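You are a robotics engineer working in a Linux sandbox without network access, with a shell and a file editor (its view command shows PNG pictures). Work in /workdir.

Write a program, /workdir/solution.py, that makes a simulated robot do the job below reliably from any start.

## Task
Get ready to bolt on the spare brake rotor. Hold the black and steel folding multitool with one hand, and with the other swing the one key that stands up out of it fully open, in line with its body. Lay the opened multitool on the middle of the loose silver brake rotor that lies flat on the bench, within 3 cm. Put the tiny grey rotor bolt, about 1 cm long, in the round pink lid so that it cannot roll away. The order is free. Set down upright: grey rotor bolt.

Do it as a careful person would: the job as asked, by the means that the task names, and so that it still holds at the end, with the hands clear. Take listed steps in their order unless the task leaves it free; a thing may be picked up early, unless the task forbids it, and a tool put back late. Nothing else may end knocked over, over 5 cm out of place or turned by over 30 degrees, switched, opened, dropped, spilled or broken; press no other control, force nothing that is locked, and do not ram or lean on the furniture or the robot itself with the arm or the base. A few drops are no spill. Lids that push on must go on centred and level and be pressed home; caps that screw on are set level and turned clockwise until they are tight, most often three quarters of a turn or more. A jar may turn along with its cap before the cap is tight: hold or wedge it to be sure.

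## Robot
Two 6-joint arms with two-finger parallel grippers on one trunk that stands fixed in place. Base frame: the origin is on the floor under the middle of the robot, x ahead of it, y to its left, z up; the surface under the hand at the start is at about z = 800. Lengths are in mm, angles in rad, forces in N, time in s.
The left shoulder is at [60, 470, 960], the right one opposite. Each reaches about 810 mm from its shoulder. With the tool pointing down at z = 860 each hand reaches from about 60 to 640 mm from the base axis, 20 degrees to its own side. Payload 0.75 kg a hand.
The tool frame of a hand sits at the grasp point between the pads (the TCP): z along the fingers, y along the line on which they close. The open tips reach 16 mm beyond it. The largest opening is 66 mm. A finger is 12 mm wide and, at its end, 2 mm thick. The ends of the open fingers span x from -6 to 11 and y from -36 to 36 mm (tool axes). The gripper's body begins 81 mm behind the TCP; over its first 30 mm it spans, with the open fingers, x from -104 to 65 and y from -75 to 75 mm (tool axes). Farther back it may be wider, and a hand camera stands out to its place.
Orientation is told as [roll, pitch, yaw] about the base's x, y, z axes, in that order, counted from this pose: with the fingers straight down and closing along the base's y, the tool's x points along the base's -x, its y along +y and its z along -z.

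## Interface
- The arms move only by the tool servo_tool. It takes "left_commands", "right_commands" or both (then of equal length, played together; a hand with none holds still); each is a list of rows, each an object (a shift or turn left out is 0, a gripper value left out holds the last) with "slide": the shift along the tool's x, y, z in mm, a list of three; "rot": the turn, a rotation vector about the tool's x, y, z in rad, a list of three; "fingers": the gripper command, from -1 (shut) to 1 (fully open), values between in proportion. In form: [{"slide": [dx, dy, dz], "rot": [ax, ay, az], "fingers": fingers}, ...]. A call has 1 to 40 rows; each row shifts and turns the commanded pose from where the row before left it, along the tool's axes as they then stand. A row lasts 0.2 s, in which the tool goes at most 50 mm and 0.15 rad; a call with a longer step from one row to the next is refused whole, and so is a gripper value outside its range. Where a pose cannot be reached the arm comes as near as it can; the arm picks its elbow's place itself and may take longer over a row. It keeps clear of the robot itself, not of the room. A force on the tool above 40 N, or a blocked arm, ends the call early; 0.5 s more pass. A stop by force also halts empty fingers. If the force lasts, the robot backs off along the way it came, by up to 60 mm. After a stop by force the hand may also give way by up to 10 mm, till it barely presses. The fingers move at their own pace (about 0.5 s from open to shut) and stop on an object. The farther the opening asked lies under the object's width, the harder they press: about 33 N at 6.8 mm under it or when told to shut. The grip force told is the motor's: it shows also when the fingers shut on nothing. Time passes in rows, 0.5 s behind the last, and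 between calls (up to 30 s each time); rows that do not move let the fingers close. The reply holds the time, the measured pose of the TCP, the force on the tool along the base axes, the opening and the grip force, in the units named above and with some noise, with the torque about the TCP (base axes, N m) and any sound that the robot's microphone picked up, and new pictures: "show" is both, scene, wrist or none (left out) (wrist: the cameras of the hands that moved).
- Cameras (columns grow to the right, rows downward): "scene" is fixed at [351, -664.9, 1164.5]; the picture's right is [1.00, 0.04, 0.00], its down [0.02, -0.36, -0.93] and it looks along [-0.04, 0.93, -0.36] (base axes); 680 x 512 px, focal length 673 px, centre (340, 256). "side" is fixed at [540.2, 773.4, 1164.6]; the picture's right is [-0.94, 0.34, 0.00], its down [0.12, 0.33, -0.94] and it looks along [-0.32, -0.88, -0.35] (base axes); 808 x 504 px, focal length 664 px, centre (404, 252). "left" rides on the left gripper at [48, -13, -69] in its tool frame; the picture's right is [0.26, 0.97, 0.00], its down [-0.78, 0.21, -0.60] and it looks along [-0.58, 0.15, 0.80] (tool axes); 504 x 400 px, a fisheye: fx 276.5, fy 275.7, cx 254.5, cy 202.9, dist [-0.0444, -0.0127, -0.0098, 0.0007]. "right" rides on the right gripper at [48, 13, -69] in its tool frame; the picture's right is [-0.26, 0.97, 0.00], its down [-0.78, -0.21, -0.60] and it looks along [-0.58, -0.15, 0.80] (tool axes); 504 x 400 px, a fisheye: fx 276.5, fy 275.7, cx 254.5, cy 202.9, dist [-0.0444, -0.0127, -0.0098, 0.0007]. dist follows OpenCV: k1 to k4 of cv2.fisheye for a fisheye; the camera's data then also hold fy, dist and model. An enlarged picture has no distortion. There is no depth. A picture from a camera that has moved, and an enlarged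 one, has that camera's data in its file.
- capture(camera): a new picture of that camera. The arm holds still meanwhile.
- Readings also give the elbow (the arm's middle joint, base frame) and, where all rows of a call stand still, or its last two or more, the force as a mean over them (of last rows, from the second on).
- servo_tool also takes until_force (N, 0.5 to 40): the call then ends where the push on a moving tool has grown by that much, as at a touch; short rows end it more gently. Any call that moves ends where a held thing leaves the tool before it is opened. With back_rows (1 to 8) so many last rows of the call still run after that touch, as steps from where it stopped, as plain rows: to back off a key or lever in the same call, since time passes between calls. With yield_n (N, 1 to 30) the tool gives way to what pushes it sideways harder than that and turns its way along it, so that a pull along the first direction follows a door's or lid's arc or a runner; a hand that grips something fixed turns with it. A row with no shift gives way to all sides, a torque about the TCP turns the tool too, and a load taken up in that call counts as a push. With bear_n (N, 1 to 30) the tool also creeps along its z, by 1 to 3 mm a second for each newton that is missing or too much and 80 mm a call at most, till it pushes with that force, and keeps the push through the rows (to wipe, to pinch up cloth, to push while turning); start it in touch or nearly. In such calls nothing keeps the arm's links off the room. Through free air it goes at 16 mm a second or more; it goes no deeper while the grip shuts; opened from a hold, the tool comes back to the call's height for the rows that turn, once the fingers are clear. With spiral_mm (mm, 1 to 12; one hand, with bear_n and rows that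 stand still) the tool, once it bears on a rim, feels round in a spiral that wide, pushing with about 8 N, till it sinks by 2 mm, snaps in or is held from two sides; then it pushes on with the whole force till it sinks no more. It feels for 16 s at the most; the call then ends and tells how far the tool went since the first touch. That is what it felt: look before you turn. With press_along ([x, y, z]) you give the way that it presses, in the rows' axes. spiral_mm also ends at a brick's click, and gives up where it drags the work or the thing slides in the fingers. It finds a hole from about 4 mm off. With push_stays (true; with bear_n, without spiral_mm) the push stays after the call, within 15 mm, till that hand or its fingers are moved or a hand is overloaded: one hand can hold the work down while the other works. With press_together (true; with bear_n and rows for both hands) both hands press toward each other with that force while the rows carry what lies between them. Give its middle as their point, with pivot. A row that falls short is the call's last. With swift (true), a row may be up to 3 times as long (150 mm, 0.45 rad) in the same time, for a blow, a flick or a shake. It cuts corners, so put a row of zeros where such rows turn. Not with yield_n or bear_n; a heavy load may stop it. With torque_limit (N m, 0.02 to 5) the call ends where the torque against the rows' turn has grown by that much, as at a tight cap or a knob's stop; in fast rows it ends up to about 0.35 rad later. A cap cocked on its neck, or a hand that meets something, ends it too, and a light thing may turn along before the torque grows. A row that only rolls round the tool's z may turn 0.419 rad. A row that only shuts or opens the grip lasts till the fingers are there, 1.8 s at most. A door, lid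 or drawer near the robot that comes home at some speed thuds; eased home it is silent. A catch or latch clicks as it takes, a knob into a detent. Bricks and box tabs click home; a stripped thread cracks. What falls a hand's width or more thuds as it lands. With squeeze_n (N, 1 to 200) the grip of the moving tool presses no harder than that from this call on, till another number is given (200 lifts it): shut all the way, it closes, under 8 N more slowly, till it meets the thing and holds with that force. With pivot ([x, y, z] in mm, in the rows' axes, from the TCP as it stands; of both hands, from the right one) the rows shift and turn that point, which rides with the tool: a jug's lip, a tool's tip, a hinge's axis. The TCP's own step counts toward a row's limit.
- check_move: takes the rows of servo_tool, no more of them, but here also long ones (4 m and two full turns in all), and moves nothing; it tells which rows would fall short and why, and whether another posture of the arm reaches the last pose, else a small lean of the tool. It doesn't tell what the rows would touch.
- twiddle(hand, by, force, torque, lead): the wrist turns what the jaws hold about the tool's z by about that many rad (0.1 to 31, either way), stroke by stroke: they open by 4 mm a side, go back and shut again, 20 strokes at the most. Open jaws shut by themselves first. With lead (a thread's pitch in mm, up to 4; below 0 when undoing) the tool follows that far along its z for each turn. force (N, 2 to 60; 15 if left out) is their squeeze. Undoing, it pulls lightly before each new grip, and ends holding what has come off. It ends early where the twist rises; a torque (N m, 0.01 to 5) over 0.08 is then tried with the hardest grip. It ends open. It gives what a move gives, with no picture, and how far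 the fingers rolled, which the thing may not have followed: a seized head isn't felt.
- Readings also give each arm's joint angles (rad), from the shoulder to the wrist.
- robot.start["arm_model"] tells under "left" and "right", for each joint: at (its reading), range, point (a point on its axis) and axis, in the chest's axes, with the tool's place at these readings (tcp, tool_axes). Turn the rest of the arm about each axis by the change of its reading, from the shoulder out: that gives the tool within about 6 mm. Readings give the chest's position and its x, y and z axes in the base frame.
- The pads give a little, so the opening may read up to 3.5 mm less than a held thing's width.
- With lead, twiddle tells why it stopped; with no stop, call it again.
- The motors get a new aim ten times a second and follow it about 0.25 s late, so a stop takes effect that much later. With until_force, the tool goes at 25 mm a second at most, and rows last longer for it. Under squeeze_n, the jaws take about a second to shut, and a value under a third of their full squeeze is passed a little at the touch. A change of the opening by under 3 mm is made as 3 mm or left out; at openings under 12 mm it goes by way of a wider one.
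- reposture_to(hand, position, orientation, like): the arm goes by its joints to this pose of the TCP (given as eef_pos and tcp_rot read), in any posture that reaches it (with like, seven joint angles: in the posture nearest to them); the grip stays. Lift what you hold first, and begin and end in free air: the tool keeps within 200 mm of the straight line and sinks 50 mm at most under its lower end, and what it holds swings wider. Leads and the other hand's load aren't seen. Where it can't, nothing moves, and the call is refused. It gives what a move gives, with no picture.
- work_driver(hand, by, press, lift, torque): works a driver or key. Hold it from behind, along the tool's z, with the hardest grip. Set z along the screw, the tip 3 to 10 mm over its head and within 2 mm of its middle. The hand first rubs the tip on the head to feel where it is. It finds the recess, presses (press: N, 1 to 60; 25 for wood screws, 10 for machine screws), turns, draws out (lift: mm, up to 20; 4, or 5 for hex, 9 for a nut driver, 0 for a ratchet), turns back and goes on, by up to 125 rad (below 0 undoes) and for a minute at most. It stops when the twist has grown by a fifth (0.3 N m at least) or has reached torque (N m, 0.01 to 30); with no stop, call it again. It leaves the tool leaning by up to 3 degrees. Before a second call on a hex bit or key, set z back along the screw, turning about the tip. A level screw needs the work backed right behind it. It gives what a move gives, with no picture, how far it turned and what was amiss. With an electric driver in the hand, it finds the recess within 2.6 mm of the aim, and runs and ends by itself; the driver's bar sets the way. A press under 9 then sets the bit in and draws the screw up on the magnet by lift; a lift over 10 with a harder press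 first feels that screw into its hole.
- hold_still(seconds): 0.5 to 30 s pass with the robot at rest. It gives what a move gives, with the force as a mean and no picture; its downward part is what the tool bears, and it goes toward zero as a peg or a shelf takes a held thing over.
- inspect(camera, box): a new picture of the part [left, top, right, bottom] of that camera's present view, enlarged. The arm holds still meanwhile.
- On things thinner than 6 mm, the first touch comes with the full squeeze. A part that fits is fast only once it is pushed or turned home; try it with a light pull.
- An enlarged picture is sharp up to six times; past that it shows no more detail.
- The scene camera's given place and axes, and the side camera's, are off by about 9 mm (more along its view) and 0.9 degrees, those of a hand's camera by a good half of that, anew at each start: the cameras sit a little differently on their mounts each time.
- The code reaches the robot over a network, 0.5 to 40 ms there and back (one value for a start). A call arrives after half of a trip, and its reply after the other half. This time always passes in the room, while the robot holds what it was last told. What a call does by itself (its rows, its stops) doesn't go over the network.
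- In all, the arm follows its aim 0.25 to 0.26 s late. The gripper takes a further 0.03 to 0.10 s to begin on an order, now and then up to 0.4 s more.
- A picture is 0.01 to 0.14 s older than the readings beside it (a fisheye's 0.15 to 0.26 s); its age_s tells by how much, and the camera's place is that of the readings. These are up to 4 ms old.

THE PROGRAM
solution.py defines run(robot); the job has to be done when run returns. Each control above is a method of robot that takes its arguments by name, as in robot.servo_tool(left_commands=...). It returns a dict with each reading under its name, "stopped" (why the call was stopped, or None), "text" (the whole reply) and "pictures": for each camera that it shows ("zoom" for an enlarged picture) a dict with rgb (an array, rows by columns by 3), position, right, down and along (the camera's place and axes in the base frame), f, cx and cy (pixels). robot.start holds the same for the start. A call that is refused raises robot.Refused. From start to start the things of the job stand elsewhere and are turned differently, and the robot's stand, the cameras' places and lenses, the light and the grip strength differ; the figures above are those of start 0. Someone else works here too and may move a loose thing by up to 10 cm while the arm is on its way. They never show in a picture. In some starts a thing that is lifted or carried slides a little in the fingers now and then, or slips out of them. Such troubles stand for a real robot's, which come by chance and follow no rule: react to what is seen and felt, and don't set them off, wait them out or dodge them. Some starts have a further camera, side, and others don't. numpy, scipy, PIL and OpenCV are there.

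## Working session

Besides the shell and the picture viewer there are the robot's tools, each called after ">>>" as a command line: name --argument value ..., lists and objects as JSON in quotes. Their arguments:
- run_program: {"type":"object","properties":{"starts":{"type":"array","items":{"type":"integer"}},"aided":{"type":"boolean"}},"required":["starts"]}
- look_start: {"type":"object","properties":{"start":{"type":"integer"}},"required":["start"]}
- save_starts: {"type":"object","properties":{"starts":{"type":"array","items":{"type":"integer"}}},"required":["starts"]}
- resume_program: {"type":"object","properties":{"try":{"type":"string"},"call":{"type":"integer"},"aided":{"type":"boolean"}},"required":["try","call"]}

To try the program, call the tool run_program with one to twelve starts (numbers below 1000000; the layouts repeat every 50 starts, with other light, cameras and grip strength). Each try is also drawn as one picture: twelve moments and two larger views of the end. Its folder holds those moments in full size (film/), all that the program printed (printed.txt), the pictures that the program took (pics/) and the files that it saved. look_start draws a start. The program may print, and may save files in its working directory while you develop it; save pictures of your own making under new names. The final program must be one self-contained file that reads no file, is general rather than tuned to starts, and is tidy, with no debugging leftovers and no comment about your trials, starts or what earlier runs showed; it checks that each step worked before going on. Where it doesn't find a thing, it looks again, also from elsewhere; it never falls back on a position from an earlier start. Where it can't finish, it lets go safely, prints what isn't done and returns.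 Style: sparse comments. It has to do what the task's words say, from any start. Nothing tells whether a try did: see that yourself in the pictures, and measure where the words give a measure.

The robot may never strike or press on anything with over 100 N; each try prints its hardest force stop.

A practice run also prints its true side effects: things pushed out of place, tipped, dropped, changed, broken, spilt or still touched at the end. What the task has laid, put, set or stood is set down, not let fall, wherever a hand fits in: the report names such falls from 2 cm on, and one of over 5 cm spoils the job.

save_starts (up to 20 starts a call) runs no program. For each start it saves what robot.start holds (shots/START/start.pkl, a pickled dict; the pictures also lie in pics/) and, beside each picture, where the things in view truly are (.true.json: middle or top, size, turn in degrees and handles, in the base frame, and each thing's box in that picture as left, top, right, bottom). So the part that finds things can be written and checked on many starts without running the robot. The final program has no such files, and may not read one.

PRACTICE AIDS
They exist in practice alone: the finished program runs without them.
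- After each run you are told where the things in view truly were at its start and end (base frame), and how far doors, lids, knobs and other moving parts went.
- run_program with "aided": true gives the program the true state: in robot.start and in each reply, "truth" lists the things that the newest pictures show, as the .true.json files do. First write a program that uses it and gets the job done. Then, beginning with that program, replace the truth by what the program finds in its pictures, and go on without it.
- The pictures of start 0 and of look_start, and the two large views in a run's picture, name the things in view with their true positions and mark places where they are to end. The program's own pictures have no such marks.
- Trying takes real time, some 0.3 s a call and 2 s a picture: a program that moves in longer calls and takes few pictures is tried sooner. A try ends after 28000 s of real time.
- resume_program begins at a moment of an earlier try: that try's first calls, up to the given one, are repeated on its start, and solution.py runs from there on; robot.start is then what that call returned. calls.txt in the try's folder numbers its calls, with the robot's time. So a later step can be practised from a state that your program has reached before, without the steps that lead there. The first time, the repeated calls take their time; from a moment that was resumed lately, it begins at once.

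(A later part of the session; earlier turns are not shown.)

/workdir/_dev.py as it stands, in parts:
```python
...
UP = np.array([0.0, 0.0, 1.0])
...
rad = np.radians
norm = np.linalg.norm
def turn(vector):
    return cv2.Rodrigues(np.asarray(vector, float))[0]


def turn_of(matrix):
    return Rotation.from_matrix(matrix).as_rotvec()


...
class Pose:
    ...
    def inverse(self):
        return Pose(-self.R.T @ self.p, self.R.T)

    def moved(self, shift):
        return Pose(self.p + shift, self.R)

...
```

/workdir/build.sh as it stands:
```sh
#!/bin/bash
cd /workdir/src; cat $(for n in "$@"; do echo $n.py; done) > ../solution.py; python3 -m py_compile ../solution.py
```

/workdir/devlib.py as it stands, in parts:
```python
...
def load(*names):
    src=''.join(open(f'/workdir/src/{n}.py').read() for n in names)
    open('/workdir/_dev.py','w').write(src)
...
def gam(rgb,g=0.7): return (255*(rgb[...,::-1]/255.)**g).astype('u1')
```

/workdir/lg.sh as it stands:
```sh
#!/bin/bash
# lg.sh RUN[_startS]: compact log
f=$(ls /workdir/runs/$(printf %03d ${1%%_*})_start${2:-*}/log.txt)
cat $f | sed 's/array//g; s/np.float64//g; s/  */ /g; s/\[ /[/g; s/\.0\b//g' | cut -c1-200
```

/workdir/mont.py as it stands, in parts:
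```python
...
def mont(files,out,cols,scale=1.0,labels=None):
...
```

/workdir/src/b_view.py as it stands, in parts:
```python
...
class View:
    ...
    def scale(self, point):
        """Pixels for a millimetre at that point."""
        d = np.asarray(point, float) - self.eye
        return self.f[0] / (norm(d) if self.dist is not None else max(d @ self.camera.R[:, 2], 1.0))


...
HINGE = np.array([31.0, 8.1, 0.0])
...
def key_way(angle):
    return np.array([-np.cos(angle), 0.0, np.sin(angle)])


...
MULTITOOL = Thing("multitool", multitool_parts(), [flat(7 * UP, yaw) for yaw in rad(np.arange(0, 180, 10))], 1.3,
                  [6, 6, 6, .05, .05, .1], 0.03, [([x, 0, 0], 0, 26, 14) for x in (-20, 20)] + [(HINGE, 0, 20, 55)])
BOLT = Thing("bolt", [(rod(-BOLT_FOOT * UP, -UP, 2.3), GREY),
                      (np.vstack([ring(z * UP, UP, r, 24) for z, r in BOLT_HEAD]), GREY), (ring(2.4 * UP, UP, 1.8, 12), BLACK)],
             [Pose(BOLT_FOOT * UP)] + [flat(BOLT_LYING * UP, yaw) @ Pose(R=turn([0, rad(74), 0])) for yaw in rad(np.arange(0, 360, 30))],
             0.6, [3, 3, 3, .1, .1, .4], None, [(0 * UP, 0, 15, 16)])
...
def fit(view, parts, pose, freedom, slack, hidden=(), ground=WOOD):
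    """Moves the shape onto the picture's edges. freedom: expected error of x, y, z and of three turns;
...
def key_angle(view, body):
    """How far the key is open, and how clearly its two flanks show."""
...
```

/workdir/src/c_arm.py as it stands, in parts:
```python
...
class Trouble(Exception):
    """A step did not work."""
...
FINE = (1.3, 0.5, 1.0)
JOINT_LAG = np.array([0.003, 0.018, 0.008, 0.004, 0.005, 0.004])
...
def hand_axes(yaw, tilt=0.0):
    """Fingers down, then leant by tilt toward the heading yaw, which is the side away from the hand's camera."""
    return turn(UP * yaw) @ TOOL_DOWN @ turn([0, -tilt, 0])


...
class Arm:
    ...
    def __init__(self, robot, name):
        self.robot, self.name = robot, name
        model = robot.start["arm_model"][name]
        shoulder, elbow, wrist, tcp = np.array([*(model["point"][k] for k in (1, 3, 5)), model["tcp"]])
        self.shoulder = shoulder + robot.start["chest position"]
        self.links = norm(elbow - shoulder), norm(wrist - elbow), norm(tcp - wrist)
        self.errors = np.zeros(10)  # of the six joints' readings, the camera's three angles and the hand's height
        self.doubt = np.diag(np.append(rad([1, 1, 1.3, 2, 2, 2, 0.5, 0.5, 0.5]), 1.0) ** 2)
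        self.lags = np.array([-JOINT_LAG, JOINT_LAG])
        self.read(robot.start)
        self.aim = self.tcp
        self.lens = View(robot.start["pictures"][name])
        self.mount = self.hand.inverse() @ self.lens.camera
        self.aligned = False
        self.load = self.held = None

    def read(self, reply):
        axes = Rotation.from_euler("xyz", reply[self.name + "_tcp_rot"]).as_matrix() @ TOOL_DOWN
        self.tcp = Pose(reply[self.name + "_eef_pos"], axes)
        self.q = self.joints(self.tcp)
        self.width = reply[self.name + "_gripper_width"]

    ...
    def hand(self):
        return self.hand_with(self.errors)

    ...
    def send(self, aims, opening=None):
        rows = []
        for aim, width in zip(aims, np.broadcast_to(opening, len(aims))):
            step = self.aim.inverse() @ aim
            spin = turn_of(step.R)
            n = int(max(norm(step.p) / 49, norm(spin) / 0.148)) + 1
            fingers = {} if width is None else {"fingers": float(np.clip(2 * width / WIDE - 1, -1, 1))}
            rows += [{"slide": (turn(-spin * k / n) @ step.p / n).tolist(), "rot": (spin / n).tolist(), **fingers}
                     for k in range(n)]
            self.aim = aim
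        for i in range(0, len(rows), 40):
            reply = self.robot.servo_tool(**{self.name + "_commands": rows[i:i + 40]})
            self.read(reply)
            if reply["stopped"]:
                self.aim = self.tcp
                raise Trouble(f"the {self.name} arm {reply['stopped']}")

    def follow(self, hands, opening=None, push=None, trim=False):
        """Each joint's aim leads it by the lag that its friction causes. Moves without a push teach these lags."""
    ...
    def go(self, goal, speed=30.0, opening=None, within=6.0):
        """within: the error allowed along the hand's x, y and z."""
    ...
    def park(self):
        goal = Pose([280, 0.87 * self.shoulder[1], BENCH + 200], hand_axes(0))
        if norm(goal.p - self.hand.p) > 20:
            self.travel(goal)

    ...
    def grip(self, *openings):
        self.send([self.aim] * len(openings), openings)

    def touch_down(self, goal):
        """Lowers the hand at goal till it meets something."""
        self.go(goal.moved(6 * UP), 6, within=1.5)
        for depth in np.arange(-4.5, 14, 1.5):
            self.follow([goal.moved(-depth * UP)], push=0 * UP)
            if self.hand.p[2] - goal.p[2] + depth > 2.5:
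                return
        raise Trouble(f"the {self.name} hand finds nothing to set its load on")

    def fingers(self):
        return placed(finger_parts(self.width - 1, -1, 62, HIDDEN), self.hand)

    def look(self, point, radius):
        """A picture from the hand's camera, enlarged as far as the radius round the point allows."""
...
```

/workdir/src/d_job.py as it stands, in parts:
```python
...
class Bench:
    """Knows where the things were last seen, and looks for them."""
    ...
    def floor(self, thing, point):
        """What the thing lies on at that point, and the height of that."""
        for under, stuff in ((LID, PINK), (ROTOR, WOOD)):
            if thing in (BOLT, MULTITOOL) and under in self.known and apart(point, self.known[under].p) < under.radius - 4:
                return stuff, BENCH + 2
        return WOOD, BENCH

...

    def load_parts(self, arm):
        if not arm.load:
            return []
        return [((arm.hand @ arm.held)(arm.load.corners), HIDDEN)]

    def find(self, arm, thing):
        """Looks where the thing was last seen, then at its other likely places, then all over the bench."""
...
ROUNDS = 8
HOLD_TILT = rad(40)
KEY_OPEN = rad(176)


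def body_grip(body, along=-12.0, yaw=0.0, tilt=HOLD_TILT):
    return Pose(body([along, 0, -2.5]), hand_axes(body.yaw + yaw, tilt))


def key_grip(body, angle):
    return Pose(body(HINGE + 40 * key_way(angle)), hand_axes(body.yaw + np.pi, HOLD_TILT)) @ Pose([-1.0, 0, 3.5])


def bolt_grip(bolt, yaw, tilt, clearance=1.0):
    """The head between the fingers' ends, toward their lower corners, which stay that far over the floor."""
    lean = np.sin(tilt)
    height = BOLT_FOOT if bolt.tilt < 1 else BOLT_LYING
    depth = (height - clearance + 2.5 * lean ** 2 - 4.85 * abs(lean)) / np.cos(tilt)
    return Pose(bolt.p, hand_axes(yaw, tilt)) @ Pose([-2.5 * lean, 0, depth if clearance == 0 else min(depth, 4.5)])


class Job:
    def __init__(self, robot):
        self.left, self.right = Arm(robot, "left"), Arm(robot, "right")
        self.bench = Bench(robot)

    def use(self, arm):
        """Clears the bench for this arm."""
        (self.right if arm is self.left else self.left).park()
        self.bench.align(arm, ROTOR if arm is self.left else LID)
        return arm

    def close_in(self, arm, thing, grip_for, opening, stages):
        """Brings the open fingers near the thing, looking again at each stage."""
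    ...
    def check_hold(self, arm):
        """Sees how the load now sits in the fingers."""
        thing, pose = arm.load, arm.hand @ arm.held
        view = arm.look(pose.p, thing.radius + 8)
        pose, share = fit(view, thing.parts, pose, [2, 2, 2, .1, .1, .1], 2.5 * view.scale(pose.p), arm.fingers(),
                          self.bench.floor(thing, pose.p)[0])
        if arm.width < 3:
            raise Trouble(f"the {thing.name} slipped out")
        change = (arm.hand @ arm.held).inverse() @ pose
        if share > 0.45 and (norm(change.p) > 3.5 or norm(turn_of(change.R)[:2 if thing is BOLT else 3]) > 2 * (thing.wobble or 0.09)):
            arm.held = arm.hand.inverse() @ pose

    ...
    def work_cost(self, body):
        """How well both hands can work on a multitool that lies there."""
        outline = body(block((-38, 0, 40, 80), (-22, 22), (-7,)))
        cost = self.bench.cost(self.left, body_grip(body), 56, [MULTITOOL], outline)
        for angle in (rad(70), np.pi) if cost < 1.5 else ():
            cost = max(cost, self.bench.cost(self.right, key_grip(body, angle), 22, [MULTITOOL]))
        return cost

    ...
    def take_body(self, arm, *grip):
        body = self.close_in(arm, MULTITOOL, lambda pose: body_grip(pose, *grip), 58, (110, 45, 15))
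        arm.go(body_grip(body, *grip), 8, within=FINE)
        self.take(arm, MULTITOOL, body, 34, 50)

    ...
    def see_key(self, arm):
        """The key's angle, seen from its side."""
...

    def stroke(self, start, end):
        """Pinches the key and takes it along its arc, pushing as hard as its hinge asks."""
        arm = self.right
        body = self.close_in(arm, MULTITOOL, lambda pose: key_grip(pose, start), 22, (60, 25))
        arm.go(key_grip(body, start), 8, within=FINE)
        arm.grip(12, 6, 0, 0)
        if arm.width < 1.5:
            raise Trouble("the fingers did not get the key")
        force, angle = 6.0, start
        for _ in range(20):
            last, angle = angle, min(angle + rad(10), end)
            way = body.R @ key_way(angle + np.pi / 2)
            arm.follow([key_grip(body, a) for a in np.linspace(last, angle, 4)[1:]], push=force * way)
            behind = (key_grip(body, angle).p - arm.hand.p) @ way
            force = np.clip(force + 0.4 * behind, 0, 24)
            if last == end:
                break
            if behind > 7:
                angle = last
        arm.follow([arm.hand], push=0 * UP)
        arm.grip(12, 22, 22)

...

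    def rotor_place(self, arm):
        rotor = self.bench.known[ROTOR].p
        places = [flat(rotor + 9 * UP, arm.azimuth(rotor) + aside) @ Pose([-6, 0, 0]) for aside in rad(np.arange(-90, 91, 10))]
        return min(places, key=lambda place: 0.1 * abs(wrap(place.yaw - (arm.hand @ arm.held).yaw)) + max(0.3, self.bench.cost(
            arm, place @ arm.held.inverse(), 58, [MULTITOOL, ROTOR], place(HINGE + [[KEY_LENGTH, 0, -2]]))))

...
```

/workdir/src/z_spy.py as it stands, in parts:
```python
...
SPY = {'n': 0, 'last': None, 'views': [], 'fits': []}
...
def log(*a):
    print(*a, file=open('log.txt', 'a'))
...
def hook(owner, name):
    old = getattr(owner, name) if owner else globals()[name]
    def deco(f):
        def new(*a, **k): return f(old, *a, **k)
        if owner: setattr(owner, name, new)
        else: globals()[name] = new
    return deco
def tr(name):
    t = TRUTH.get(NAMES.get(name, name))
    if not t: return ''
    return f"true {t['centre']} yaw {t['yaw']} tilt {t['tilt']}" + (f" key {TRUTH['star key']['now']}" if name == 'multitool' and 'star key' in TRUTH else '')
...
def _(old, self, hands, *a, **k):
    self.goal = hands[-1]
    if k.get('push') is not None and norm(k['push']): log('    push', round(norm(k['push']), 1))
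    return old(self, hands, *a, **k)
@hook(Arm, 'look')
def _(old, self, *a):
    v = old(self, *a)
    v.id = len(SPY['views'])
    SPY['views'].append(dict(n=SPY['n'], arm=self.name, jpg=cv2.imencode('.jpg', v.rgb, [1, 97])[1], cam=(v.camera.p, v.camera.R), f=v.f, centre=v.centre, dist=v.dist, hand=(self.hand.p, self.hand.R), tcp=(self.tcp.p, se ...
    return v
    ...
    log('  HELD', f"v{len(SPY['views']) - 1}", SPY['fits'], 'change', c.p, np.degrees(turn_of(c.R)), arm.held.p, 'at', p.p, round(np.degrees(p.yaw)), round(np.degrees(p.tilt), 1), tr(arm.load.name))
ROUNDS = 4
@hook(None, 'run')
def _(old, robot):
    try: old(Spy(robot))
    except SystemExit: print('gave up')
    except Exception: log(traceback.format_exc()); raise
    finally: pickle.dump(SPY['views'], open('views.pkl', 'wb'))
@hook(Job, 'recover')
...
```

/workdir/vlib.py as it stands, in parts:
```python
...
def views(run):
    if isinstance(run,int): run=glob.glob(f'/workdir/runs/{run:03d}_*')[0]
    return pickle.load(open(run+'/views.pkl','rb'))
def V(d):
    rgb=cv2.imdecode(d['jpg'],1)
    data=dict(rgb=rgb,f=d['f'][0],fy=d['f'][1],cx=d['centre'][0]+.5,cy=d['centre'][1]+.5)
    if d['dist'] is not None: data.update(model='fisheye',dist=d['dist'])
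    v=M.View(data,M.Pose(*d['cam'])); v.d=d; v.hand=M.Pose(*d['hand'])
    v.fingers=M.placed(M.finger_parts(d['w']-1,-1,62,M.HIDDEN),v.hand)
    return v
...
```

```bash
cd /workdir && ./lg.sh 19 | grep -v "^ search" | awk '/SWING_KEY #153/{f=1} f' | head -60 | cut -c1-170; ./lg.sh 19 | grep -v "^ search" | awk '/FEEL_FLOOR/{f=1} f' | head -42 | cut -c1-170
```

```text
SWING_KEY #153 t229
 push 12
 #154 l t230 n5 at [452.5 16. 804. ] err [-0. -0.1 -0.1] F [2 -3 8] w 38.4
 #155 r t235 n22 at [385.8 -35.9 892.1] err [-2.9 -1.6 -0.2] F [-6 -14 -1] w 65.9
 #156 r t237 n4 at [389.2 -36.8 889.2] err [-3.3 -2.8 0.8] F [-3 -10 -2] w 65.9
 #157 r t238 n3 at [387.2 -34.3 887.9] err [-1.1 -0.2 0.5] F [0 3 0] w 65.9
 fit v57 multitool 0.69 by [-0.5 -1.2 0.5] to [455.3 10.4 807.5] yaw -90 tilt 0.5 [0.57, 0.57, 0.57, 0.57, 0.69, 0.69, 0.69, 0.69]
 SPOT right multitool (([455.4, 10.4, 807. ]), -90, 0) true [449, 12, 807] yaw -90 tilt 0 key 94.7 err [-0.3 -0. -1.4 -1.3 1.6] 1 lag [-7 5 -15 8 -7 -3]
 key v58 94 clarity 0.93 body yaw -90 true [449, 12, 807] yaw -90 tilt 0 key 94.7
STROKE #160 t238 1.64 2.36
 #161 r t244 n21 at [463.8 -61.4 889.8] err [2.5 -0.5 -0.8] F [-6 -6 0] w 21.9
 fit v60 multitool 0.62 by [0.3 -1. 0.3] to [456.9 9.4 807.3] yaw -91 tilt 0.7 [0.51, 0.51, 0.51, 0.5, 0.62, 0.62, 0.62, 0.62]
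 SPOT right multitool (([457. , 9.4, 807. ]), -91, 0) true [449, 12, 807] yaw -90 tilt 0 key 94.7 err [-0.3 -0. -1.5 -1.3 1.6] 0.9 lag [-3 5 -16 8 -11 -3]
 #164 r t246 n8 at [464.1 -36.9 864.4] err [-0.7 0.6 0.1] F [-8 -4 -1] w 21.9
 fit v61 multitool 0.63 by [0.1 -1.4 0. ] to [457.1 9.3 807. ] yaw -91 tilt 0.7 [0.5, 0.5, 0.5, 0.51, 0.63, 0.63, 0.63, 0.63]
 SPOT right multitool (([457.1, 9.2, 807. ]), -91, 0) true [449, 12, 807] yaw -90 tilt 0 key 94.7 err [-0.3 -0. -1.5 -1.3 1.6] 0.9 lag [-3 3 -17 8 -11 -3]
 #166 r t249 n8 at [464.5 -20.8 843.8] err [0.1 0.4 1.3] F [-14 -9 -1] w 21.9
 #167 r t250 n3 at [466.7 -21.8 844.2] err [0.6 -1.8 0.4] F [-1 -1 -2] w 21.9
 #168 r t251 n2 at [466.3 -21.6 844.1] err [0.5 -1.4 0.6] F [12 8 0] w 21.9
 #169 r t252 n2 at [464. -23.4 840.5] err [4.2 0.9 2.2] F [14 9 -1] w 21.9
 #170 r t253 n3 at [464.2 -22.3 841.6] err [2.6 0.7 2.1] F [-6 -4 -2] w 21.9
 #171 r t254 n3 at [465.7 -22.2 843.5] err [1.3 -0.8 0.7] F [-13 -9 -2] w 21.9
 #172 r t255 n2 at [465.8 -22.1 843.8] err [1.1 -0.9 0.6] F [5 3 0] w 21.9
 #173 r t256 n2 at [465.7 -22. 843.8] err [1. -0.8 0.6] F [13 8 0] w 21.9
 #174 r t257 n2 at [464.5 -22.3 842.4] err [2.1 0.4 1.4] F [14 8 -1] w 21.9
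 #175 r t258 n3 at [464.1 -22.3 842.5] err [2. 0.8 1.3] F [-6 -4 -3] w 21.9
 #176 r t260 n3 at [464.9 -21.4 843.7] err [0.6 0. 1. ] F [5 2 -2] w 21.9
 #177 r t261 n3 at [464. -21.6 843.8] err [0.7 0.9 0.8] F [0 -1 -1] w 21.9
 #178 r t262 n2 at [464.1 -21.4 844.1] err [0.3 0.8 0.7] F [-6 -5 -2] w 21.9
 #179 r t263 n4 at [464.7 -22.3 844.1] err [1. 0.2 0.1] F [2 1 1] w 3.4
 push 6
 #180 r t265 n5 at [462.4 -24.2 843.8] err [-3.3 2.5 2.7] F [10 16 -1] w 3.4
 push 7.7
 #181 r t266 n5 at [459.1 -28.6 843.9] err [-6.5 5.8 2.3] F [0 11 0] w 3.4
 push 10.4
 #182 r t268 n5 at [459.1 -35.3 841.9] err [-6.9 5.7 0.8] F [-4 9 4] w 3.4
 push 13.2
 #183 r t270 n5 at [459.2 -42.2 836.5] err [-5.1 5.6 0.6] F [5 13 8] w 3.4
 push 15.2
 TEXT ['stopped in row 5 (right hand): the held thing left the tool; the commanded pose is now the measured one']
 #184 r t272 n5 at [465.3 -62. 813.9] err [23.9 -0.7 5.2] F [-7 -3 0] w 0
TROUBLE the right arm stopped in row 5 (right hand): the held thing left the tool; the commanded pose is now the measured one
RECOVER #184 t272
 #185 r t273 n4 at [465.3 -62.3 813.8] err [24.1 -0.8 5.2] F [2 0 0] w 16.2
 #186 r t275 n8 at [466.4 -118.3 892.6] err [-3.4 -0.7 -0.7] F [9 5 0] w 16.2
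 #187 r t280 n23 at [278.6 -407.8 1002.9] err [1.4 1.1 -2.9] F [4 0 5] w 65.9
 #188 l t282 n4 at [447.3 11.2 804.8] err [-4.1 -5.4 2.6] F [-5 1 0] w 53.9
 #189 l t284 n9 at [449.3 78.2 902.3] err [-13.4 -1.2 -4.7] F [10 -6 -1] w 53.9
 #190 l t286 n3 at [450.3 81.2 901.1] err [-10.2 -0.2 -5.8] F [0 0 -2] w 53.9
 #191 l t291 n24 at [273.5 410.1 993. ] err [6.5 1.2 7. ] F [1 1 0] w 65.9
 #192 l t292 n3 at [276.2 408.8 993.4] err [3.8 -0.1 6.6] F [7 -1 4] w 65.9
 #193 l t293 n3 at [277. 408.5 996.4] err [3. -0.4 3.6] F [6 0 5] w 65.9
MULTITOOL_STEP #193 t293
FIND #193 t293 left multitool
 #194 l t298 n20 at [395.7 71.4 984.1] err [-10.8 0.3 -14. ] F [1 -3 3] w 65.9
 #195 l t299 n3 at [392.8 75.9 969.6] err [0.9 0.9 -3.7] F [-4 5 -3] w 65.9
 fit v63 multitool 0.68 by [-4.2 0.9 3.8] to [448.2 -0.7 806.8] yaw -91 tilt 1.4 [0.57, 0.57, 0.57, 0.56, 0.69, 0.68, 0.69, 0.68]
 SPOT left multitool (([448.1, -0.6, 807. ]), -91, 0) true [444, 8, 807] yaw -91 tilt 0 key 111.4 err [0.2 0.1 -2.2 -2.9 -0.2] -0.7 lag [8 38 -65 -21 -1 24]
 #198 l t303 n13 at [384.1 -27.1 897.9] err [-9.7 -2.1 -1.8] F [4 -11 0] w 65.9
 #199 l t304 n3 at [382.8 -25.3 890.2] err [-3.4 -0.4 2.8] F [0 -2 -4] w 65.9
FEEL_FLOOR #26 t36 [471.8 -96.9 801.3] 800
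 #27 r t38 n8 at [471.7 -96.5 807.6] err [-0.3 0.4 -0.2] F [-1 -1 1] w 25.9
 #28 r t40 n3 at [471.1 -97.3 806.1] err [0.6 0.1 -0.5] F [-2 -3 0] w 25.9
 #29 r t41 n3 at [471.9 -97.1 806. ] err [-0.4 -0.2 -1.7] F [-4 -4 0] w 25.9
 #30 r t42 n3 at [471. -96.8 803.9] err [0.2 0.6 -1.2] F [-5 -5 1] w 25.9
 #31 r t43 n3 at [472. -97.5 801.6] err [0.1 -0.6 -0.4] F [3 2 1] w 25.9
 #32 r t44 n3 at [472.3 -97.1 801.4] err [-0.7 -0.5 -1.6] F [-7 -6 0] w 25.9
 #33 r t45 n3 at [472. -97.4 799.6] err [-0.2 -0.4 -1.4] F [-8 -6 2] w 25.9
 #34 r t46 n3 at [472.3 -96.8 799.5] err [-1.2 -0.3 -2.5] F [-6 -6 3] w 26.1
 fit v15 bolt 0.69 by [-0.3 -0.4 0.4] to [470.1 -98.5 809. ] yaw -2 tilt 2.6 []
 SPOT right bolt (([470.4, -98.3, 808.6]), -2, 0) true [464, -95, 805] yaw -66 tilt 0 err [-0.5 -0.3 -1.5 -1.2 1.6] 1.5 lag [-6 2 -9 15 -8 7]
 #37 r t48 n4 at [470.6 -97.3 801.4] err [1.8 0.7 2.7] F [-6 -5 -1] w 25.9
 #38 r t49 n3 at [472.8 -97.4 803.3] err [-0.2 -0.9 1.2] F [8 7 -1] w 25.9
 #39 r t50 n3 at [471.3 -98. 801.2] err [1.7 -0.4 2.8] F [0 0 -2] w 25.9
 #40 r t51 n3 at [470.6 -97.5 801.4] err [1.8 0.5 2.6] F [9 6 -2] w 25.9
 #41 r t52 n3 at [471.1 -97.1 803.4] err [0.7 0.4 0.8] F [3 3 -2] w 25.9
TAKE #41 t52 right bolt [470.4 -98.3 808.6] 
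 #42 r t55 n7 at [470.9 -97.7 803.7] err [1.2 0.1 0.4] F [-3 -2 0] w 8.2
CARRY #42 t55 right [313.5 -90.3 805.4]
 #43 r t57 n8 at [469.7 -99.2 824. ] err [2. -0.3 -0.1] F [-9 -9 -4] w 8.2
 #44 r t60 n15 at [314.7 -90. 827.1] err [-1.6 -0.9 -2.3] F [1 0 -2] w 8.2
 HELD v16 [0.79] change [0.4 0.5 0.4] [3.3 -1.6 -0.5] [-0.1 -0. -5.3] at [314. -91.1 832.3] 12 0.5 true [308, -89, 828] yaw -51 tilt 2
 fit v18 pink lid 0.93 by [-1.1 0.7 -0.1] to [320.9 -75.4 799.9] yaw -0 tilt 1.3 []
 SPOT right pink lid (([320.9, -75.5, 800. ]), 0, 0) true [316, -74, 806] yaw -88 tilt 0 err [-0.5 -0.3 -1.5 -1.2 1.6] 1.5 lag [-5 3 -9 25 -11 8]
CARRY #47 t60 right [309.4 -92.7 805.4]
 #48 r t62 n4 at [309. -93.1 825.2] err [0.3 0.1 -0.9] F [1 2 -3] w 8.2
 HELD v19 [0.77] change [0.2 0.4 0.6] [3.3 -2. -0.6] [-0.1 -0. -5.3] at [308.3 -94.2 830.3] 12 0.1 true [302, -92, 826] yaw -51 tilt 2
 fit v21 pink lid 0.93 by [2.4 0.8 0.8] to [323.2 -74.6 800.8] yaw 0 tilt 0.5 []
 SPOT right pink lid (([323.8, -74.1, 800. ]), 0, 0) true [316, -74, 806] yaw -88 tilt 0 err [-0.5 -0.3 -1.5 -1.2 1.6] 1.5 lag [-5 3 -9 23 -11 6]
PUT_DOWN #51 t62 right [312.3 -91.3 805.4]
 #52 r t64 n7 at [315. -91.3 813.5] err [-2. -2.3 -1.7] F [2 2 0] w 8.2
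 #53 r t65 n3 at [312.8 -92.2 812.3] err [0.2 -0.9 -1. ] F [2 2 -1] w 8.2
 #54 r t66 n3 at [311.2 -90.8 810.6] err [0.1 1.2 -0.7] F [-1 -1 -2] w 8.2
 #55 r t68 n3 at [310.9 -90.9 806.7] err [0.9 1.4 1.6] F [-1 0 -2] w 8.2
 #56 r t69 n3 at [311.8 -89.9 807.5] err [-1.1 1.2 -0.3] F [0 1 -2] w 8.2
 #57 r t70 n3 at [312.2 -90.6 806.3] err [-0.7 0.5 -0.7] F [-1 -4 -2] w 8.2
 #58 r t71 n3 at [312.7 -90.4 806.2] err [-1.5 0.2 -2. ] F [0 -2 -2] w 8.2
 #59 r t73 n3 at [313.4 -89.8 806. ] err [-2.7 0. -3. ] F [2 2 1] w 8.2
 #60 r t74 n4 at [313.4 -89.1 806.2] err [-3.3 0.4 -3.1] F [0 1 0] w 24.6
 -> bolt_step None
BOLT_STEP #60 t74
FIND #60 t74 right pink lid
```

```bash
cd /workdir && cat > src/e11.py <<'E'


def run(robot):
    job = Job(robot); b = job.bench
    job.use(job.right)
    b.find(job.use(job.left), MULTITOOL)
    job.take_body(job.left)
    job.left.follow([job.left.hand] * 3, push=-12 * UP)
    angle = job.see_key(job.right)
    arm = job.right
    body = job.close_in(arm, MULTITOOL, lambda pose: key_grip(pose, angle), 22, (60, 25))
    arm.go(key_grip(body, angle), 8, within=FINE)
    arm.grip(12, 6, 0, 0)
    def note():
        arm.look(arm.hand.p, 25); r = SPY['last']
        log('NOTE', len(SPY['views']) - 1, tr('multitool'), 'grip', r['right_finger_force'], r['left_finger_force'], 'left', job.left.hand.p, np.round(r['left_contact_force']), 'hand in body', body.inverse()(arm.hand.p) - HINGE)
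    note()
    force = np.zeros(3)
    try:
        for k in range(16):
            angle += rad(4)
            arm.follow([key_grip(body, angle)] * 2, push=force)
            job.left.read(SPY['last'])
            force += 0.6 * (key_grip(body, angle).p - arm.hand.p)
            note()
    except Trouble:
        note()
E
./build.sh a_geom b_view c_arm d_job e11 z_spy
```

```text
(no output)
```

>>> run_program --starts '[13]' --aided true

```text
start 13: the program ran to its end; ended at 109 s after 83 calls; force stops 0; side effects: multitool is still touched; picture: runs/020_start13/film.png
truly, at the start (base frame, mm): folding multitool middle [455.0, 17.0, 807.0], turned -90.0 degrees; star key middle [463.0, -9.0, 821.0], turned to 70.0 degrees (shut 0.0, open 180.0); slotted brake rotor middle [426.0, 185.0, 801.0], turned -38.0 degrees; spare bolt middle [464.0, -95.0, 805.0], turned -66.0 degrees; pink lid top [316.0, -74.0, 802.0], turned -88.0 degrees; pink tub lid middle [316.0, -74.0, 806.0], turned -88.0 degrees; four millimetre key middle [447.0, 32.0, 807.0], turned to -0.0 degrees (shut 0.0, open 180.0); five millimetre key middle [458.0, 30.0, 807.0], turned to -0.0 degrees (shut 0.0, open 180.0); thinnest hex key middle [469.0, 39.0, 807.0], turned to -0.0 degrees (shut 0.0, open 180.0); three millimetre key middle [441.0, -2.0, 807.0], turned to -0.0 degrees (shut 0.0, open 180.0); cross-head key middle [452.0, -1.0, 807.0], turned to -0.0 degrees (shut 0.0, open 180.0)
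truly, at the end (base frame, mm): folding multitool middle [456.0, 14.0, 808.0], turned -87.0 degrees; star key middle [466.0, -22.0, 822.0], turned to 111.4 degrees (shut 0.0, open 180.0); slotted brake rotor middle [426.0, 185.0, 801.0], turned -38.0 degrees; spare bolt middle [464.0, -95.0, 805.0], turned -66.0 degrees; pink lid top [316.0, -74.0, 802.0], turned -88.0 degrees; five millimetre key middle [458.0, 27.0, 808.0], turned to -0.0 degrees (shut 0.0, open 180.0); four millimetre key middle [447.0, 29.0, 808.0], turned to -0.0 degrees (shut 0.0, open 180.0); thinnest hex key middle [468.0, 36.0, 808.0], turned to -0.0 degrees (shut 0.0, open 180.0); cross-head key middle [454.0, -4.0, 808.0], turned to -0.0 degrees (shut 0.0, open 180.0); three millimetre key middle [443.0, -6.0, 808.0], turned to -0.0 degrees (shut 0.0, open 180.0); pink tub lid middle [316.0, -74.0, 806.0], turned -88.0 degrees; pink rag middle [624.0, -424.0, 816.0], its own corners [[625.0, -274.0, 803.0], [603.0, -524.0, 803.0], [605.0, -567.0, 806.0], [737.0, -359.0, 808.0]], 38% lying open; combination pliers middle [761.0, -357.0, 805.0], turned -173.0 degrees; pliers handle middle [757.0, -375.0, 805.0], turned to 0.0 degrees (shut 0.0, open 32.0)
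truly, parts that move: star key turns from 0 (shut) to 180 (open) degrees: 70 at the start, 69.9 to 111.4 on the way, 111.4 at the end; four millimetre key turns from 0 (shut) to 180 (open) degrees: -0 at the start, -0 to -0 on the way, -0 at the end; five millimetre key turns from 0 (shut) to 180 (open) degrees: -0 at the start, -0 to -0 on the way, -0 at the end; thinnest hex key turns from 0 (shut) to 180 (open) degrees: -0 at the start, -0 to -0 on the way, -0 at the end; three millimetre key turns from 0 (shut) to 180 (open) degrees: -0 at the start, -0 to -0 on the way, -0 at the end; cross-head key turns from 0 (shut) to 180 (open) degrees: -0 at the start, -0 to -0 on the way, -0 at the end; pliers handle turns from 0 (shut) to 32 (open) degrees: 0 at the start, 0 to 0 on the way, 0 at the end
```

```bash
cd /workdir && ./lg.sh 20 | awk '/NOTE/{f=1} f' | cut -c1-170; python3 - <<'E'
from vlib import *
vs=views(20); n=len(vs)
ids=[i for i in range(n) if not vs[i]['fits'] and not vs[i]['searches'] and not vs[i]['keys']][-18:]
ids=ids[::2] if len(ids)>12 else ids
mont([cv2.resize(gam(V(vs[i]).rgb),(420,420)) for i in ids],'v/a.png',4 if len(ids)!=9 else 3,1,ids)
E
```

```text
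NOTE 22 true [455, 17, 807] yaw -90 tilt 0 key 69.9 grip 26.1 25.4 left [459.3 20.3 804.3] [4. -3. 9.] hand in body [-16.9 -0.4 36.1]
 #54 r t90 n4 at [470.9 -1.5 843. ] err [-1.9 0.4 2.2] F [16 12 5] w 3.4
NOTE 23 true [455, 17, 807] yaw -90 tilt 0 key 69.9 grip 25.9 26 left [459.1 20.5 804.2] [5. -3. 9.] hand in body [-16.9 -0.4 36. ]
 push 1.8
 #56 r t92 n4 at [470. -2. 843.2] err [-3.3 1.4 3.9] F [-3 4 0] w 3.4
NOTE 24 true [455, 17, 807] yaw -90 tilt 0 key 69.9 grip 26 25.7 left [458.8 20. 804. ] [2. -3. 10.] hand in body [-16.3 -1.4 36.2]
 push 4.9
 #58 r t93 n4 at [467.9 -4.3 843.1] err [-3.3 3.5 4.6] F [-4 5 0] w 3.4
NOTE 25 true [452, 14, 807] yaw -90 tilt 0 key 70 grip 25.2 25.1 left [456.5 17.8 804.2] [3. -4. 10.] hand in body [-14.1 -3.5 36.1]
 push 8.8
 #60 r t94 n4 at [467.1 -5.3 843.1] err [-4.5 4.2 6. ] F [9 20 0] w 3.4
NOTE 26 true [452, 14, 807] yaw -90 tilt 0 key 70.2 grip 25.9 25.4 left [455.8 17.2 804.3] [2. -6. 8.] hand in body [-13.1 -4.2 36.1]
 push 13.9
 #62 r t96 n4 at [467. -7.7 843.6] err [-4.9 4.4 5.9] F [-3 15 1] w 3.4
NOTE 27 true [451, 13, 807] yaw -90 tilt 0 key 72.8 grip 25.7 25.5 left [455.4 16.7 804.3] [3. -7. 7.] hand in body [-10.6 -4.4 36.6]
 push 19.2
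 #64 r t97 n4 at [467.5 -10.9 844.2] err [-5.1 3.9 5.2] F [4 21 1] w 3.4
NOTE 28 true [451, 13, 807] yaw -90 tilt 0 key 76.7 grip 25.9 25.4 left [455.4 16.5 804.3] [4. -9. 7.] hand in body [-7.4 -3.9 37.2]
 push 24.1
 #66 r t98 n4 at [469.7 -16.5 844.9] err [-3.6 1.6 2.6] F [3 22 2] w 3.4
NOTE 29 true [452, 12, 808] yaw -88 tilt 1 key 83.3 grip 25.9 25.3 left [456. 16.2 804.4] [4. -8. 7.] hand in body [-1.9 -1.6 37.9]
 push 26.9
 #68 r t100 n4 at [470.4 -20.8 845.1] err [-2.8 0.9 1.1] F [-20 6 2] w 3.4
NOTE 30 true [453, 12, 808] yaw -88 tilt 1 key 89.1 grip 26.3 25.4 left [456.4 16.2 804.3] [4. -8. 7.] hand in body [2.4 -0.9 38.1]
 push 28.6
 #70 r t101 n4 at [474.3 -27.5 844.3] err [0.3 -3. -1.4] F [-7 15 1] w 3.5
NOTE 31 true [455, 13, 808] yaw -86 tilt 2 key 98.5 grip 26.2 26 left [458. 17.4 804.7] [5. -8. 7.] hand in body [9.2 3. 37.3]
 push 27.2
 #72 r t103 n4 at [475. -34. 842.2] err [4. -3.7 -2.9] F [-11 8 5] w 3.4
NOTE 32 true [456, 13, 808] yaw -86 tilt 2 key 104.9 grip 25.8 26.4 left [458.6 17.7 804.8] [5. -8. 8.] hand in body [15.6 3.7 35.2]
 push 23.6
 #74 r t104 n4 at [475. -34.9 841.5] err [2.5 -3.7 -2.1] F [-7 10 2] w 3.4
NOTE 33 true [456, 13, 808] yaw -86 tilt 1 key 105.5 grip 26.2 25.7 left [458.8 17.4 804.8] [4. -8. 7.] hand in body [16.5 3.7 34.5]
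 push 21.1
 #76 r t106 n4 at [474.6 -36. 840.9] err [1. -3.3 -1.7] F [4 15 3] w 3.4
NOTE 34 true [456, 13, 808] yaw -86 tilt 1 key 106.7 grip 25.6 25.9 left [458.9 17.5 804.8] [5. -8. 6.] hand in body [17.6 3.3 33.9]
 push 19.5
 #78 r t107 n4 at [474.3 -38.7 839.8] err [1. -3. -2.] F [1 12 4] w 3.4
NOTE 35 true [456, 13, 808] yaw -86 tilt 1 key 109.5 grip 25.9 26.3 left [458.9 17.6 804.8] [4. -7. 8.] hand in body [20.3 3. 32.8]
 push 17.9
 #80 r t108 n4 at [475.7 -44. 837.3] err [4. -4.4 -3.2] F [2 5 0] w 0
NOTE 36 true [456, 14, 808] yaw -87 tilt 0 key 111.4 grip 20.8 26 left [459. 18.5 804. ] [4. -4. 13.] hand in body [25.6 4.4 30.3]
 push 14.8
 TEXT ['stopped in row 1 (right hand): the held thing left the tool; the commanded pose is now the measured one']
 #82 r t109 n4 at [484. -54.1 835.9] err [9.8 -12.7 -8.6] F [3 1 0] w 0
NOTE 37 true [456, 14, 808] yaw -87 tilt 0 key 111.4 grip 20.9 26.1 left [459. 18.5 804. ] [-4. 2. 0.] hand in body [35.7 12.7 28.9]
```

View /workdir/v/a.png

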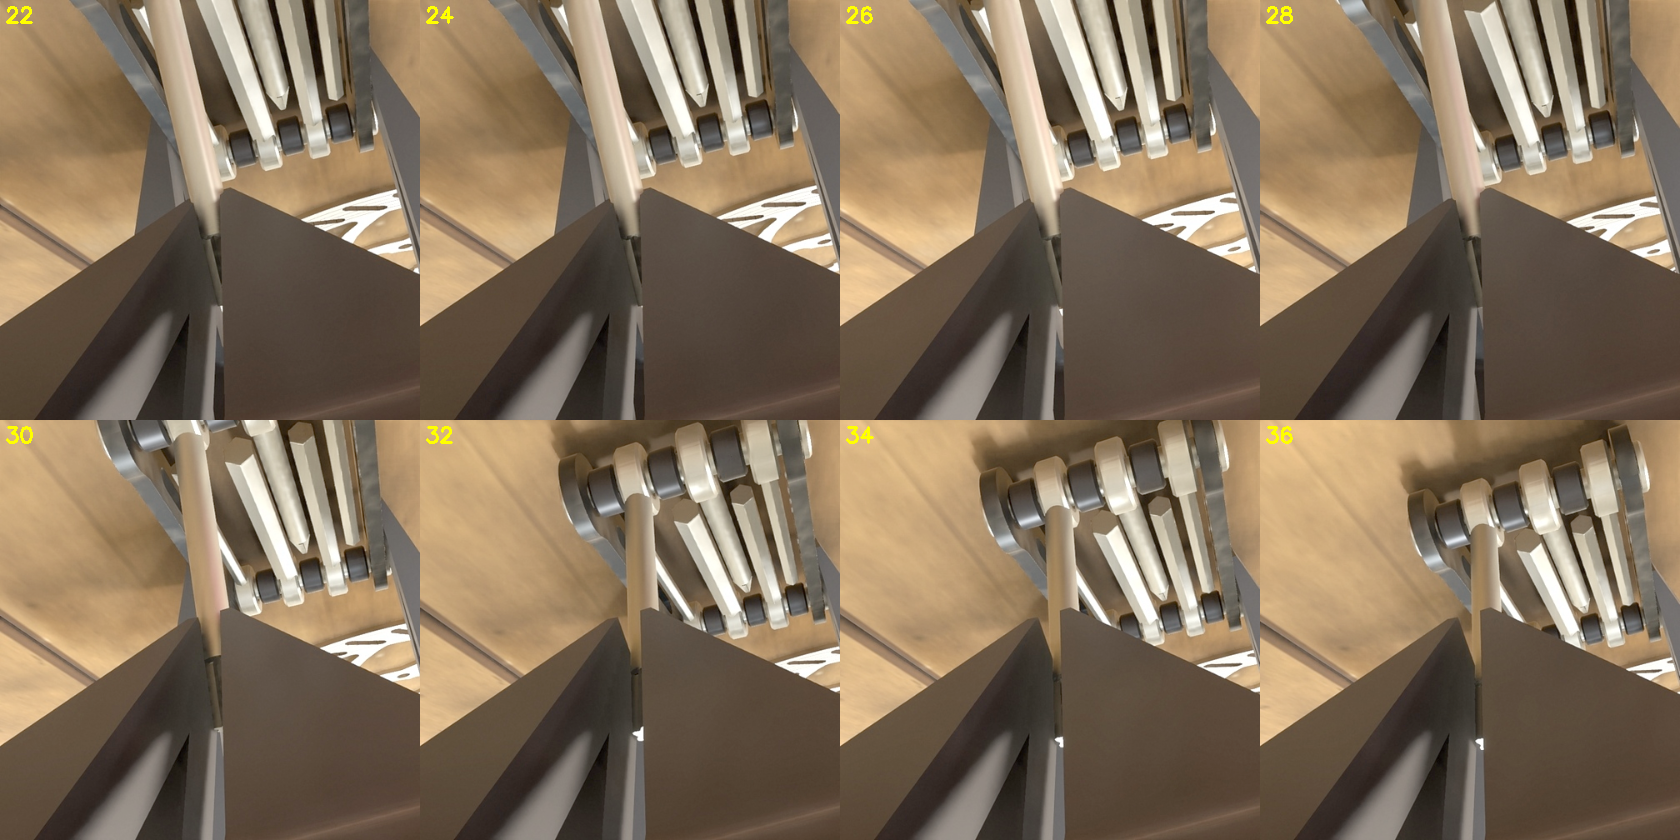

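```bash
cd /workdir && cat > edlib.py <<'E'
class Ed:
    def __init__(s,n): s.p=f'/workdir/src/{n}.py'; s.s=open(s.p).read()
    def __enter__(s): return s
    def __exit__(s,t,*a):
        if t is None: open(s.p,'w').write(s.s)
    def rep(s,a,b):
        assert a in s.s, a
        s.s=s.s.replace(a,b)
    def between(s,a,b,new):
        i=s.s.index(a); j=s.s.index(b,i) if b else len(s.s)
        s.s=s.s[:i]+new+s.s[j:]
E
python3 - <<'E'
from edlib import Ed
with Ed('c_arm') as e:
    e.rep("""        self.lags = np.array([-JOINT_LAG, JOINT_LAG])
        self.read(robot.start)
        self.aim = self.tcp
""","""        self.read(robot.start)
        self.reset()
""")
    e.rep("        self.load = self.held = None\n","""        self.load = self.held = self.other = None

    def reset(self):
        self.aim, self.lags = self.tcp, np.array([-JOINT_LAG, JOINT_LAG])
""")
    e.rep("""            self.read(reply)
            if reply["stopped"]:
                self.aim = self.tcp
""","""            self.read(reply)
            self.other.read(reply)
            if reply["stopped"]:
                self.reset()
                self.other.reset()
""")
    e.rep("""            if self.hand.p[2] - goal.p[2] + depth > 2.5:
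                return
""","""            if self.hand.p[2] - goal.p[2] + depth > 3.2:
                return self.relax()
""")
    e.rep("    def touch_down(","""    def relax(self):
        self.follow([self.hand], push=0 * UP)

    def touch_down(""")
with Ed('d_job') as e:
    e.rep("""        self.bench = Bench(robot)
""","""        self.left.other, self.right.other = self.right, self.left
        self.bench = Bench(robot)
""")
    e.rep("(self.right if arm is self.left else self.left).park()","arm.other.park()")
    e.between("def key_grip(","def bolt_grip",'''def key_fork(body, angle, gap=0.0):
    """The fingers astride the key, the end of one of them that far behind it and square to its way."""
    lean, way = np.interp(angle, rad([100, 180]), rad([3, 16])), key_way(angle + np.pi / 2)
    behind = 2.2 + gap + 7 * max(0, np.sin(lean + rad(96) - angle))
    axes = turn(rad(27) * way) @ turn([0, lean, 0]) @ hand_axes(np.pi / 2)
    return body @ Pose(HINGE + 43 * key_way(angle) - behind * way, axes) @ Pose([-0.7, -FORK / 2, 0])


''')
    e.rep("KEY_OPEN = rad(176)\n","KEY_OPEN = rad(176)\nFORK = 18.0\n")
    e.rep("key_grip(body, angle), 22, [MULTITOOL]","key_fork(body, angle), FORK, [MULTITOOL]")
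    e.between("    def stroke(","    def rotor_place",'''    def stroke(self, angle):
        """Drives the key along its arc, pushing as hard as its hinge asks and following the body where it yields."""
        arm, holder = self.right, self.left
        body = self.close_in(arm, MULTITOOL, lambda pose: key_fork(pose, angle, 4), FORK, (60, 25))
        arm.go(key_fork(body, angle, 4), 8, within=1.5)
        arm.go(key_fork(body, angle, 1), 8, within=1.2)
        force = np.zeros(3)
        for _ in range(30):
            last, angle, before = angle, min(angle + rad(8), rad(186)), holder.hand.p
            frame = body.R @ np.transpose([key_way(angle + np.pi / 2), key_way(angle), [0, 1, 0]])
            arm.follow([key_fork(body, a) for a in np.linspace(last, angle, 4)[1:]], push=frame @ force)
            body = self.bench.track(arm, MULTITOOL, body.moved(holder.hand.p - before))
            behind = (key_fork(body, angle).p - arm.hand.p) @ frame
            force = np.clip(force + 0.5 * behind, [0, -6, -6], [30, 6, 6])
            self.note(body, angle, behind, force)
            if last == angle or behind[0] < -8:
                break
            if behind[0] > 6 and angle < rad(186):
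                angle = last
        arm.relax()
        arm.go(key_fork(body, min(angle, np.pi), 6), 8, within=4)

    def note(self, *a):
        pass

    def swing_key(self):
        for _ in range(5):
            angle = self.see_key(self.right)
            if angle > KEY_OPEN:
                break
            self.left.follow([self.left.hand] * 3, push=-14 * UP)
            self.stroke(angle)
            self.left.relax()
        self.right.park()
        self.check_hold(self.left)

''')
    e.rep("    def load_parts(",'''    def track(self, arm, thing, pose):
        """The pose, mended by a close look if that shows the thing well."""
        view = arm.look(pose.p, thing.radius + 8)
        seen, share = fit(view, thing.parts, pose, [2, 2, 2, .1, .1, .1], 2.5 * view.scale(pose.p), arm.fingers(),
                          self.floor(thing, pose.p)[0])
        return seen if share > 0.45 else pose

    def load_parts(''')
    e.between("        thing, pose = arm.load, arm.hand @ arm.held\n","            arm.held = arm.hand.inverse() @ pose",'''        thing = arm.load
        if arm.width < 3:
            raise Trouble(f"the {thing.name} slipped out")
        pose = self.bench.track(arm, thing, arm.hand @ arm.held)
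        change = (arm.hand @ arm.held).inverse() @ pose
        if norm(change.p) > 3.5 or norm(turn_of(change.R)[:2 if thing is BOLT else 3]) > 2 * (thing.wobble or 0.09):
''')
    e.rep("def body_grip(body, along=-12.0,","def body_grip(body, along=-22.0,")
    e.rep("HOLD_TILT = rad(40)","HOLD_TILT = rad(43)")
with Ed('z_spy') as e:
    e.rep("ROUNDS = 4\n","""ROUNDS = 4
@hook(Job, 'note')
def _(old, self, body, angle, behind, force):
    v = V_LAST[0]; k = key_angle(v, body); r = SPY['last']
    log(f"  STEP v{v.id} aim {np.degrees(angle):.0f} seen {np.degrees(k[0]):.0f} ({k[1]:.2f}) share {SPY['fits'][-1]} behind", behind, 'force', force, 'body', body.p, round(np.degrees(body.yaw)), round(np.degrees(body.tilt), 1), tr('multitool'), 'Fl', np.round(r['left_contact_force']).astype(int))
V_LAST = [None]
""")
    e.rep("    v.id = len(SPY['views'])\n","    v.id = len(SPY['views']); V_LAST[0] = v\n")
    e.rep("    if k.get('push') is not None and norm(k['push']): log('    push', round(norm(k['push']), 1))\n","")
open('src/nobolt.py','w').write("Job.bolt_step = lambda self: True\n")
E
./build.sh a_geom b_view c_arm d_job z_spy nobolt
```

```text
(no output)
```

>>> run_program --starts '[13]' --aided true

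```text
start 13: the program ran to its end; ended at 281 s after 173 calls; force stops 0; side effects: spare bolt tipped; picture: runs/021_start13/film.png
truly, at the start (base frame, mm): folding multitool middle [455.0, 17.0, 807.0], turned -90.0 degrees; star key middle [463.0, -9.0, 821.0], turned to 70.0 degrees (shut 0.0, open 180.0); slotted brake rotor middle [426.0, 185.0, 801.0], turned -38.0 degrees; spare bolt middle [464.0, -95.0, 805.0], turned -66.0 degrees; pink lid top [316.0, -74.0, 802.0], turned -88.0 degrees; pink tub lid middle [316.0, -74.0, 806.0], turned -88.0 degrees; four millimetre key middle [447.0, 32.0, 807.0], turned to -0.0 degrees (shut 0.0, open 180.0); five millimetre key middle [458.0, 30.0, 807.0], turned to -0.0 degrees (shut 0.0, open 180.0); thinnest hex key middle [469.0, 39.0, 807.0], turned to -0.0 degrees (shut 0.0, open 180.0); three millimetre key middle [441.0, -2.0, 807.0], turned to -0.0 degrees (shut 0.0, open 180.0); cross-head key middle [452.0, -1.0, 807.0], turned to -0.0 degrees (shut 0.0, open 180.0)
truly, at the end (base frame, mm): folding multitool middle [458.0, -53.0, 807.0], turned -90.0 degrees; star key middle [466.0, -79.0, 821.0], turned to 70.0 degrees (shut 0.0, open 180.0); slotted brake rotor middle [426.0, 185.0, 801.0], turned -38.0 degrees; spare bolt middle [464.0, -102.0, 803.0], turned -31.0 degrees; pink lid top [316.0, -74.0, 802.0], turned -88.0 degrees; pink tub lid middle [316.0, -74.0, 806.0], turned -88.0 degrees; pink rag middle [624.0, -424.0, 816.0], its own corners [[625.0, -274.0, 803.0], [603.0, -524.0, 803.0], [605.0, -567.0, 806.0], [737.0, -359.0, 808.0]], 38% lying open; three millimetre key middle [445.0, -72.0, 807.0], turned to -0.0 degrees (shut 0.0, open 180.0);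 green star driver middle [380.0, 829.0, 806.0], turned -90.0 degrees; cross-head key middle [456.0, -71.0, 807.0], turned to -0.0 degrees (shut 0.0, open 180.0)
truly, parts that move: star key turns from 0 (shut) to 180 (open) degrees: 70 at the start, 70 to 70 on the way, 70 at the end; four millimetre key turns from 0 (shut) to 180 (open) degrees: -0 at the start, -0 to -0 on the way, -0 at the end; five millimetre key turns from 0 (shut) to 180 (open) degrees: -0 at the start, -0 to -0 on the way, -0 at the end; thinnest hex key turns from 0 (shut) to 180 (open) degrees: -0 at the start, -0 to -0 on the way, -0 at the end; three millimetre key turns from 0 (shut) to 180 (open) degrees: -0 at the start, -0 to -0 on the way, -0 at the end; cross-head key turns from 0 (shut) to 180 (open) degrees: -0 at the start, -0 to -0 on the way, -0 at the end
Not done: the opened multitool on the rotor, because it did not come out as it should.
```

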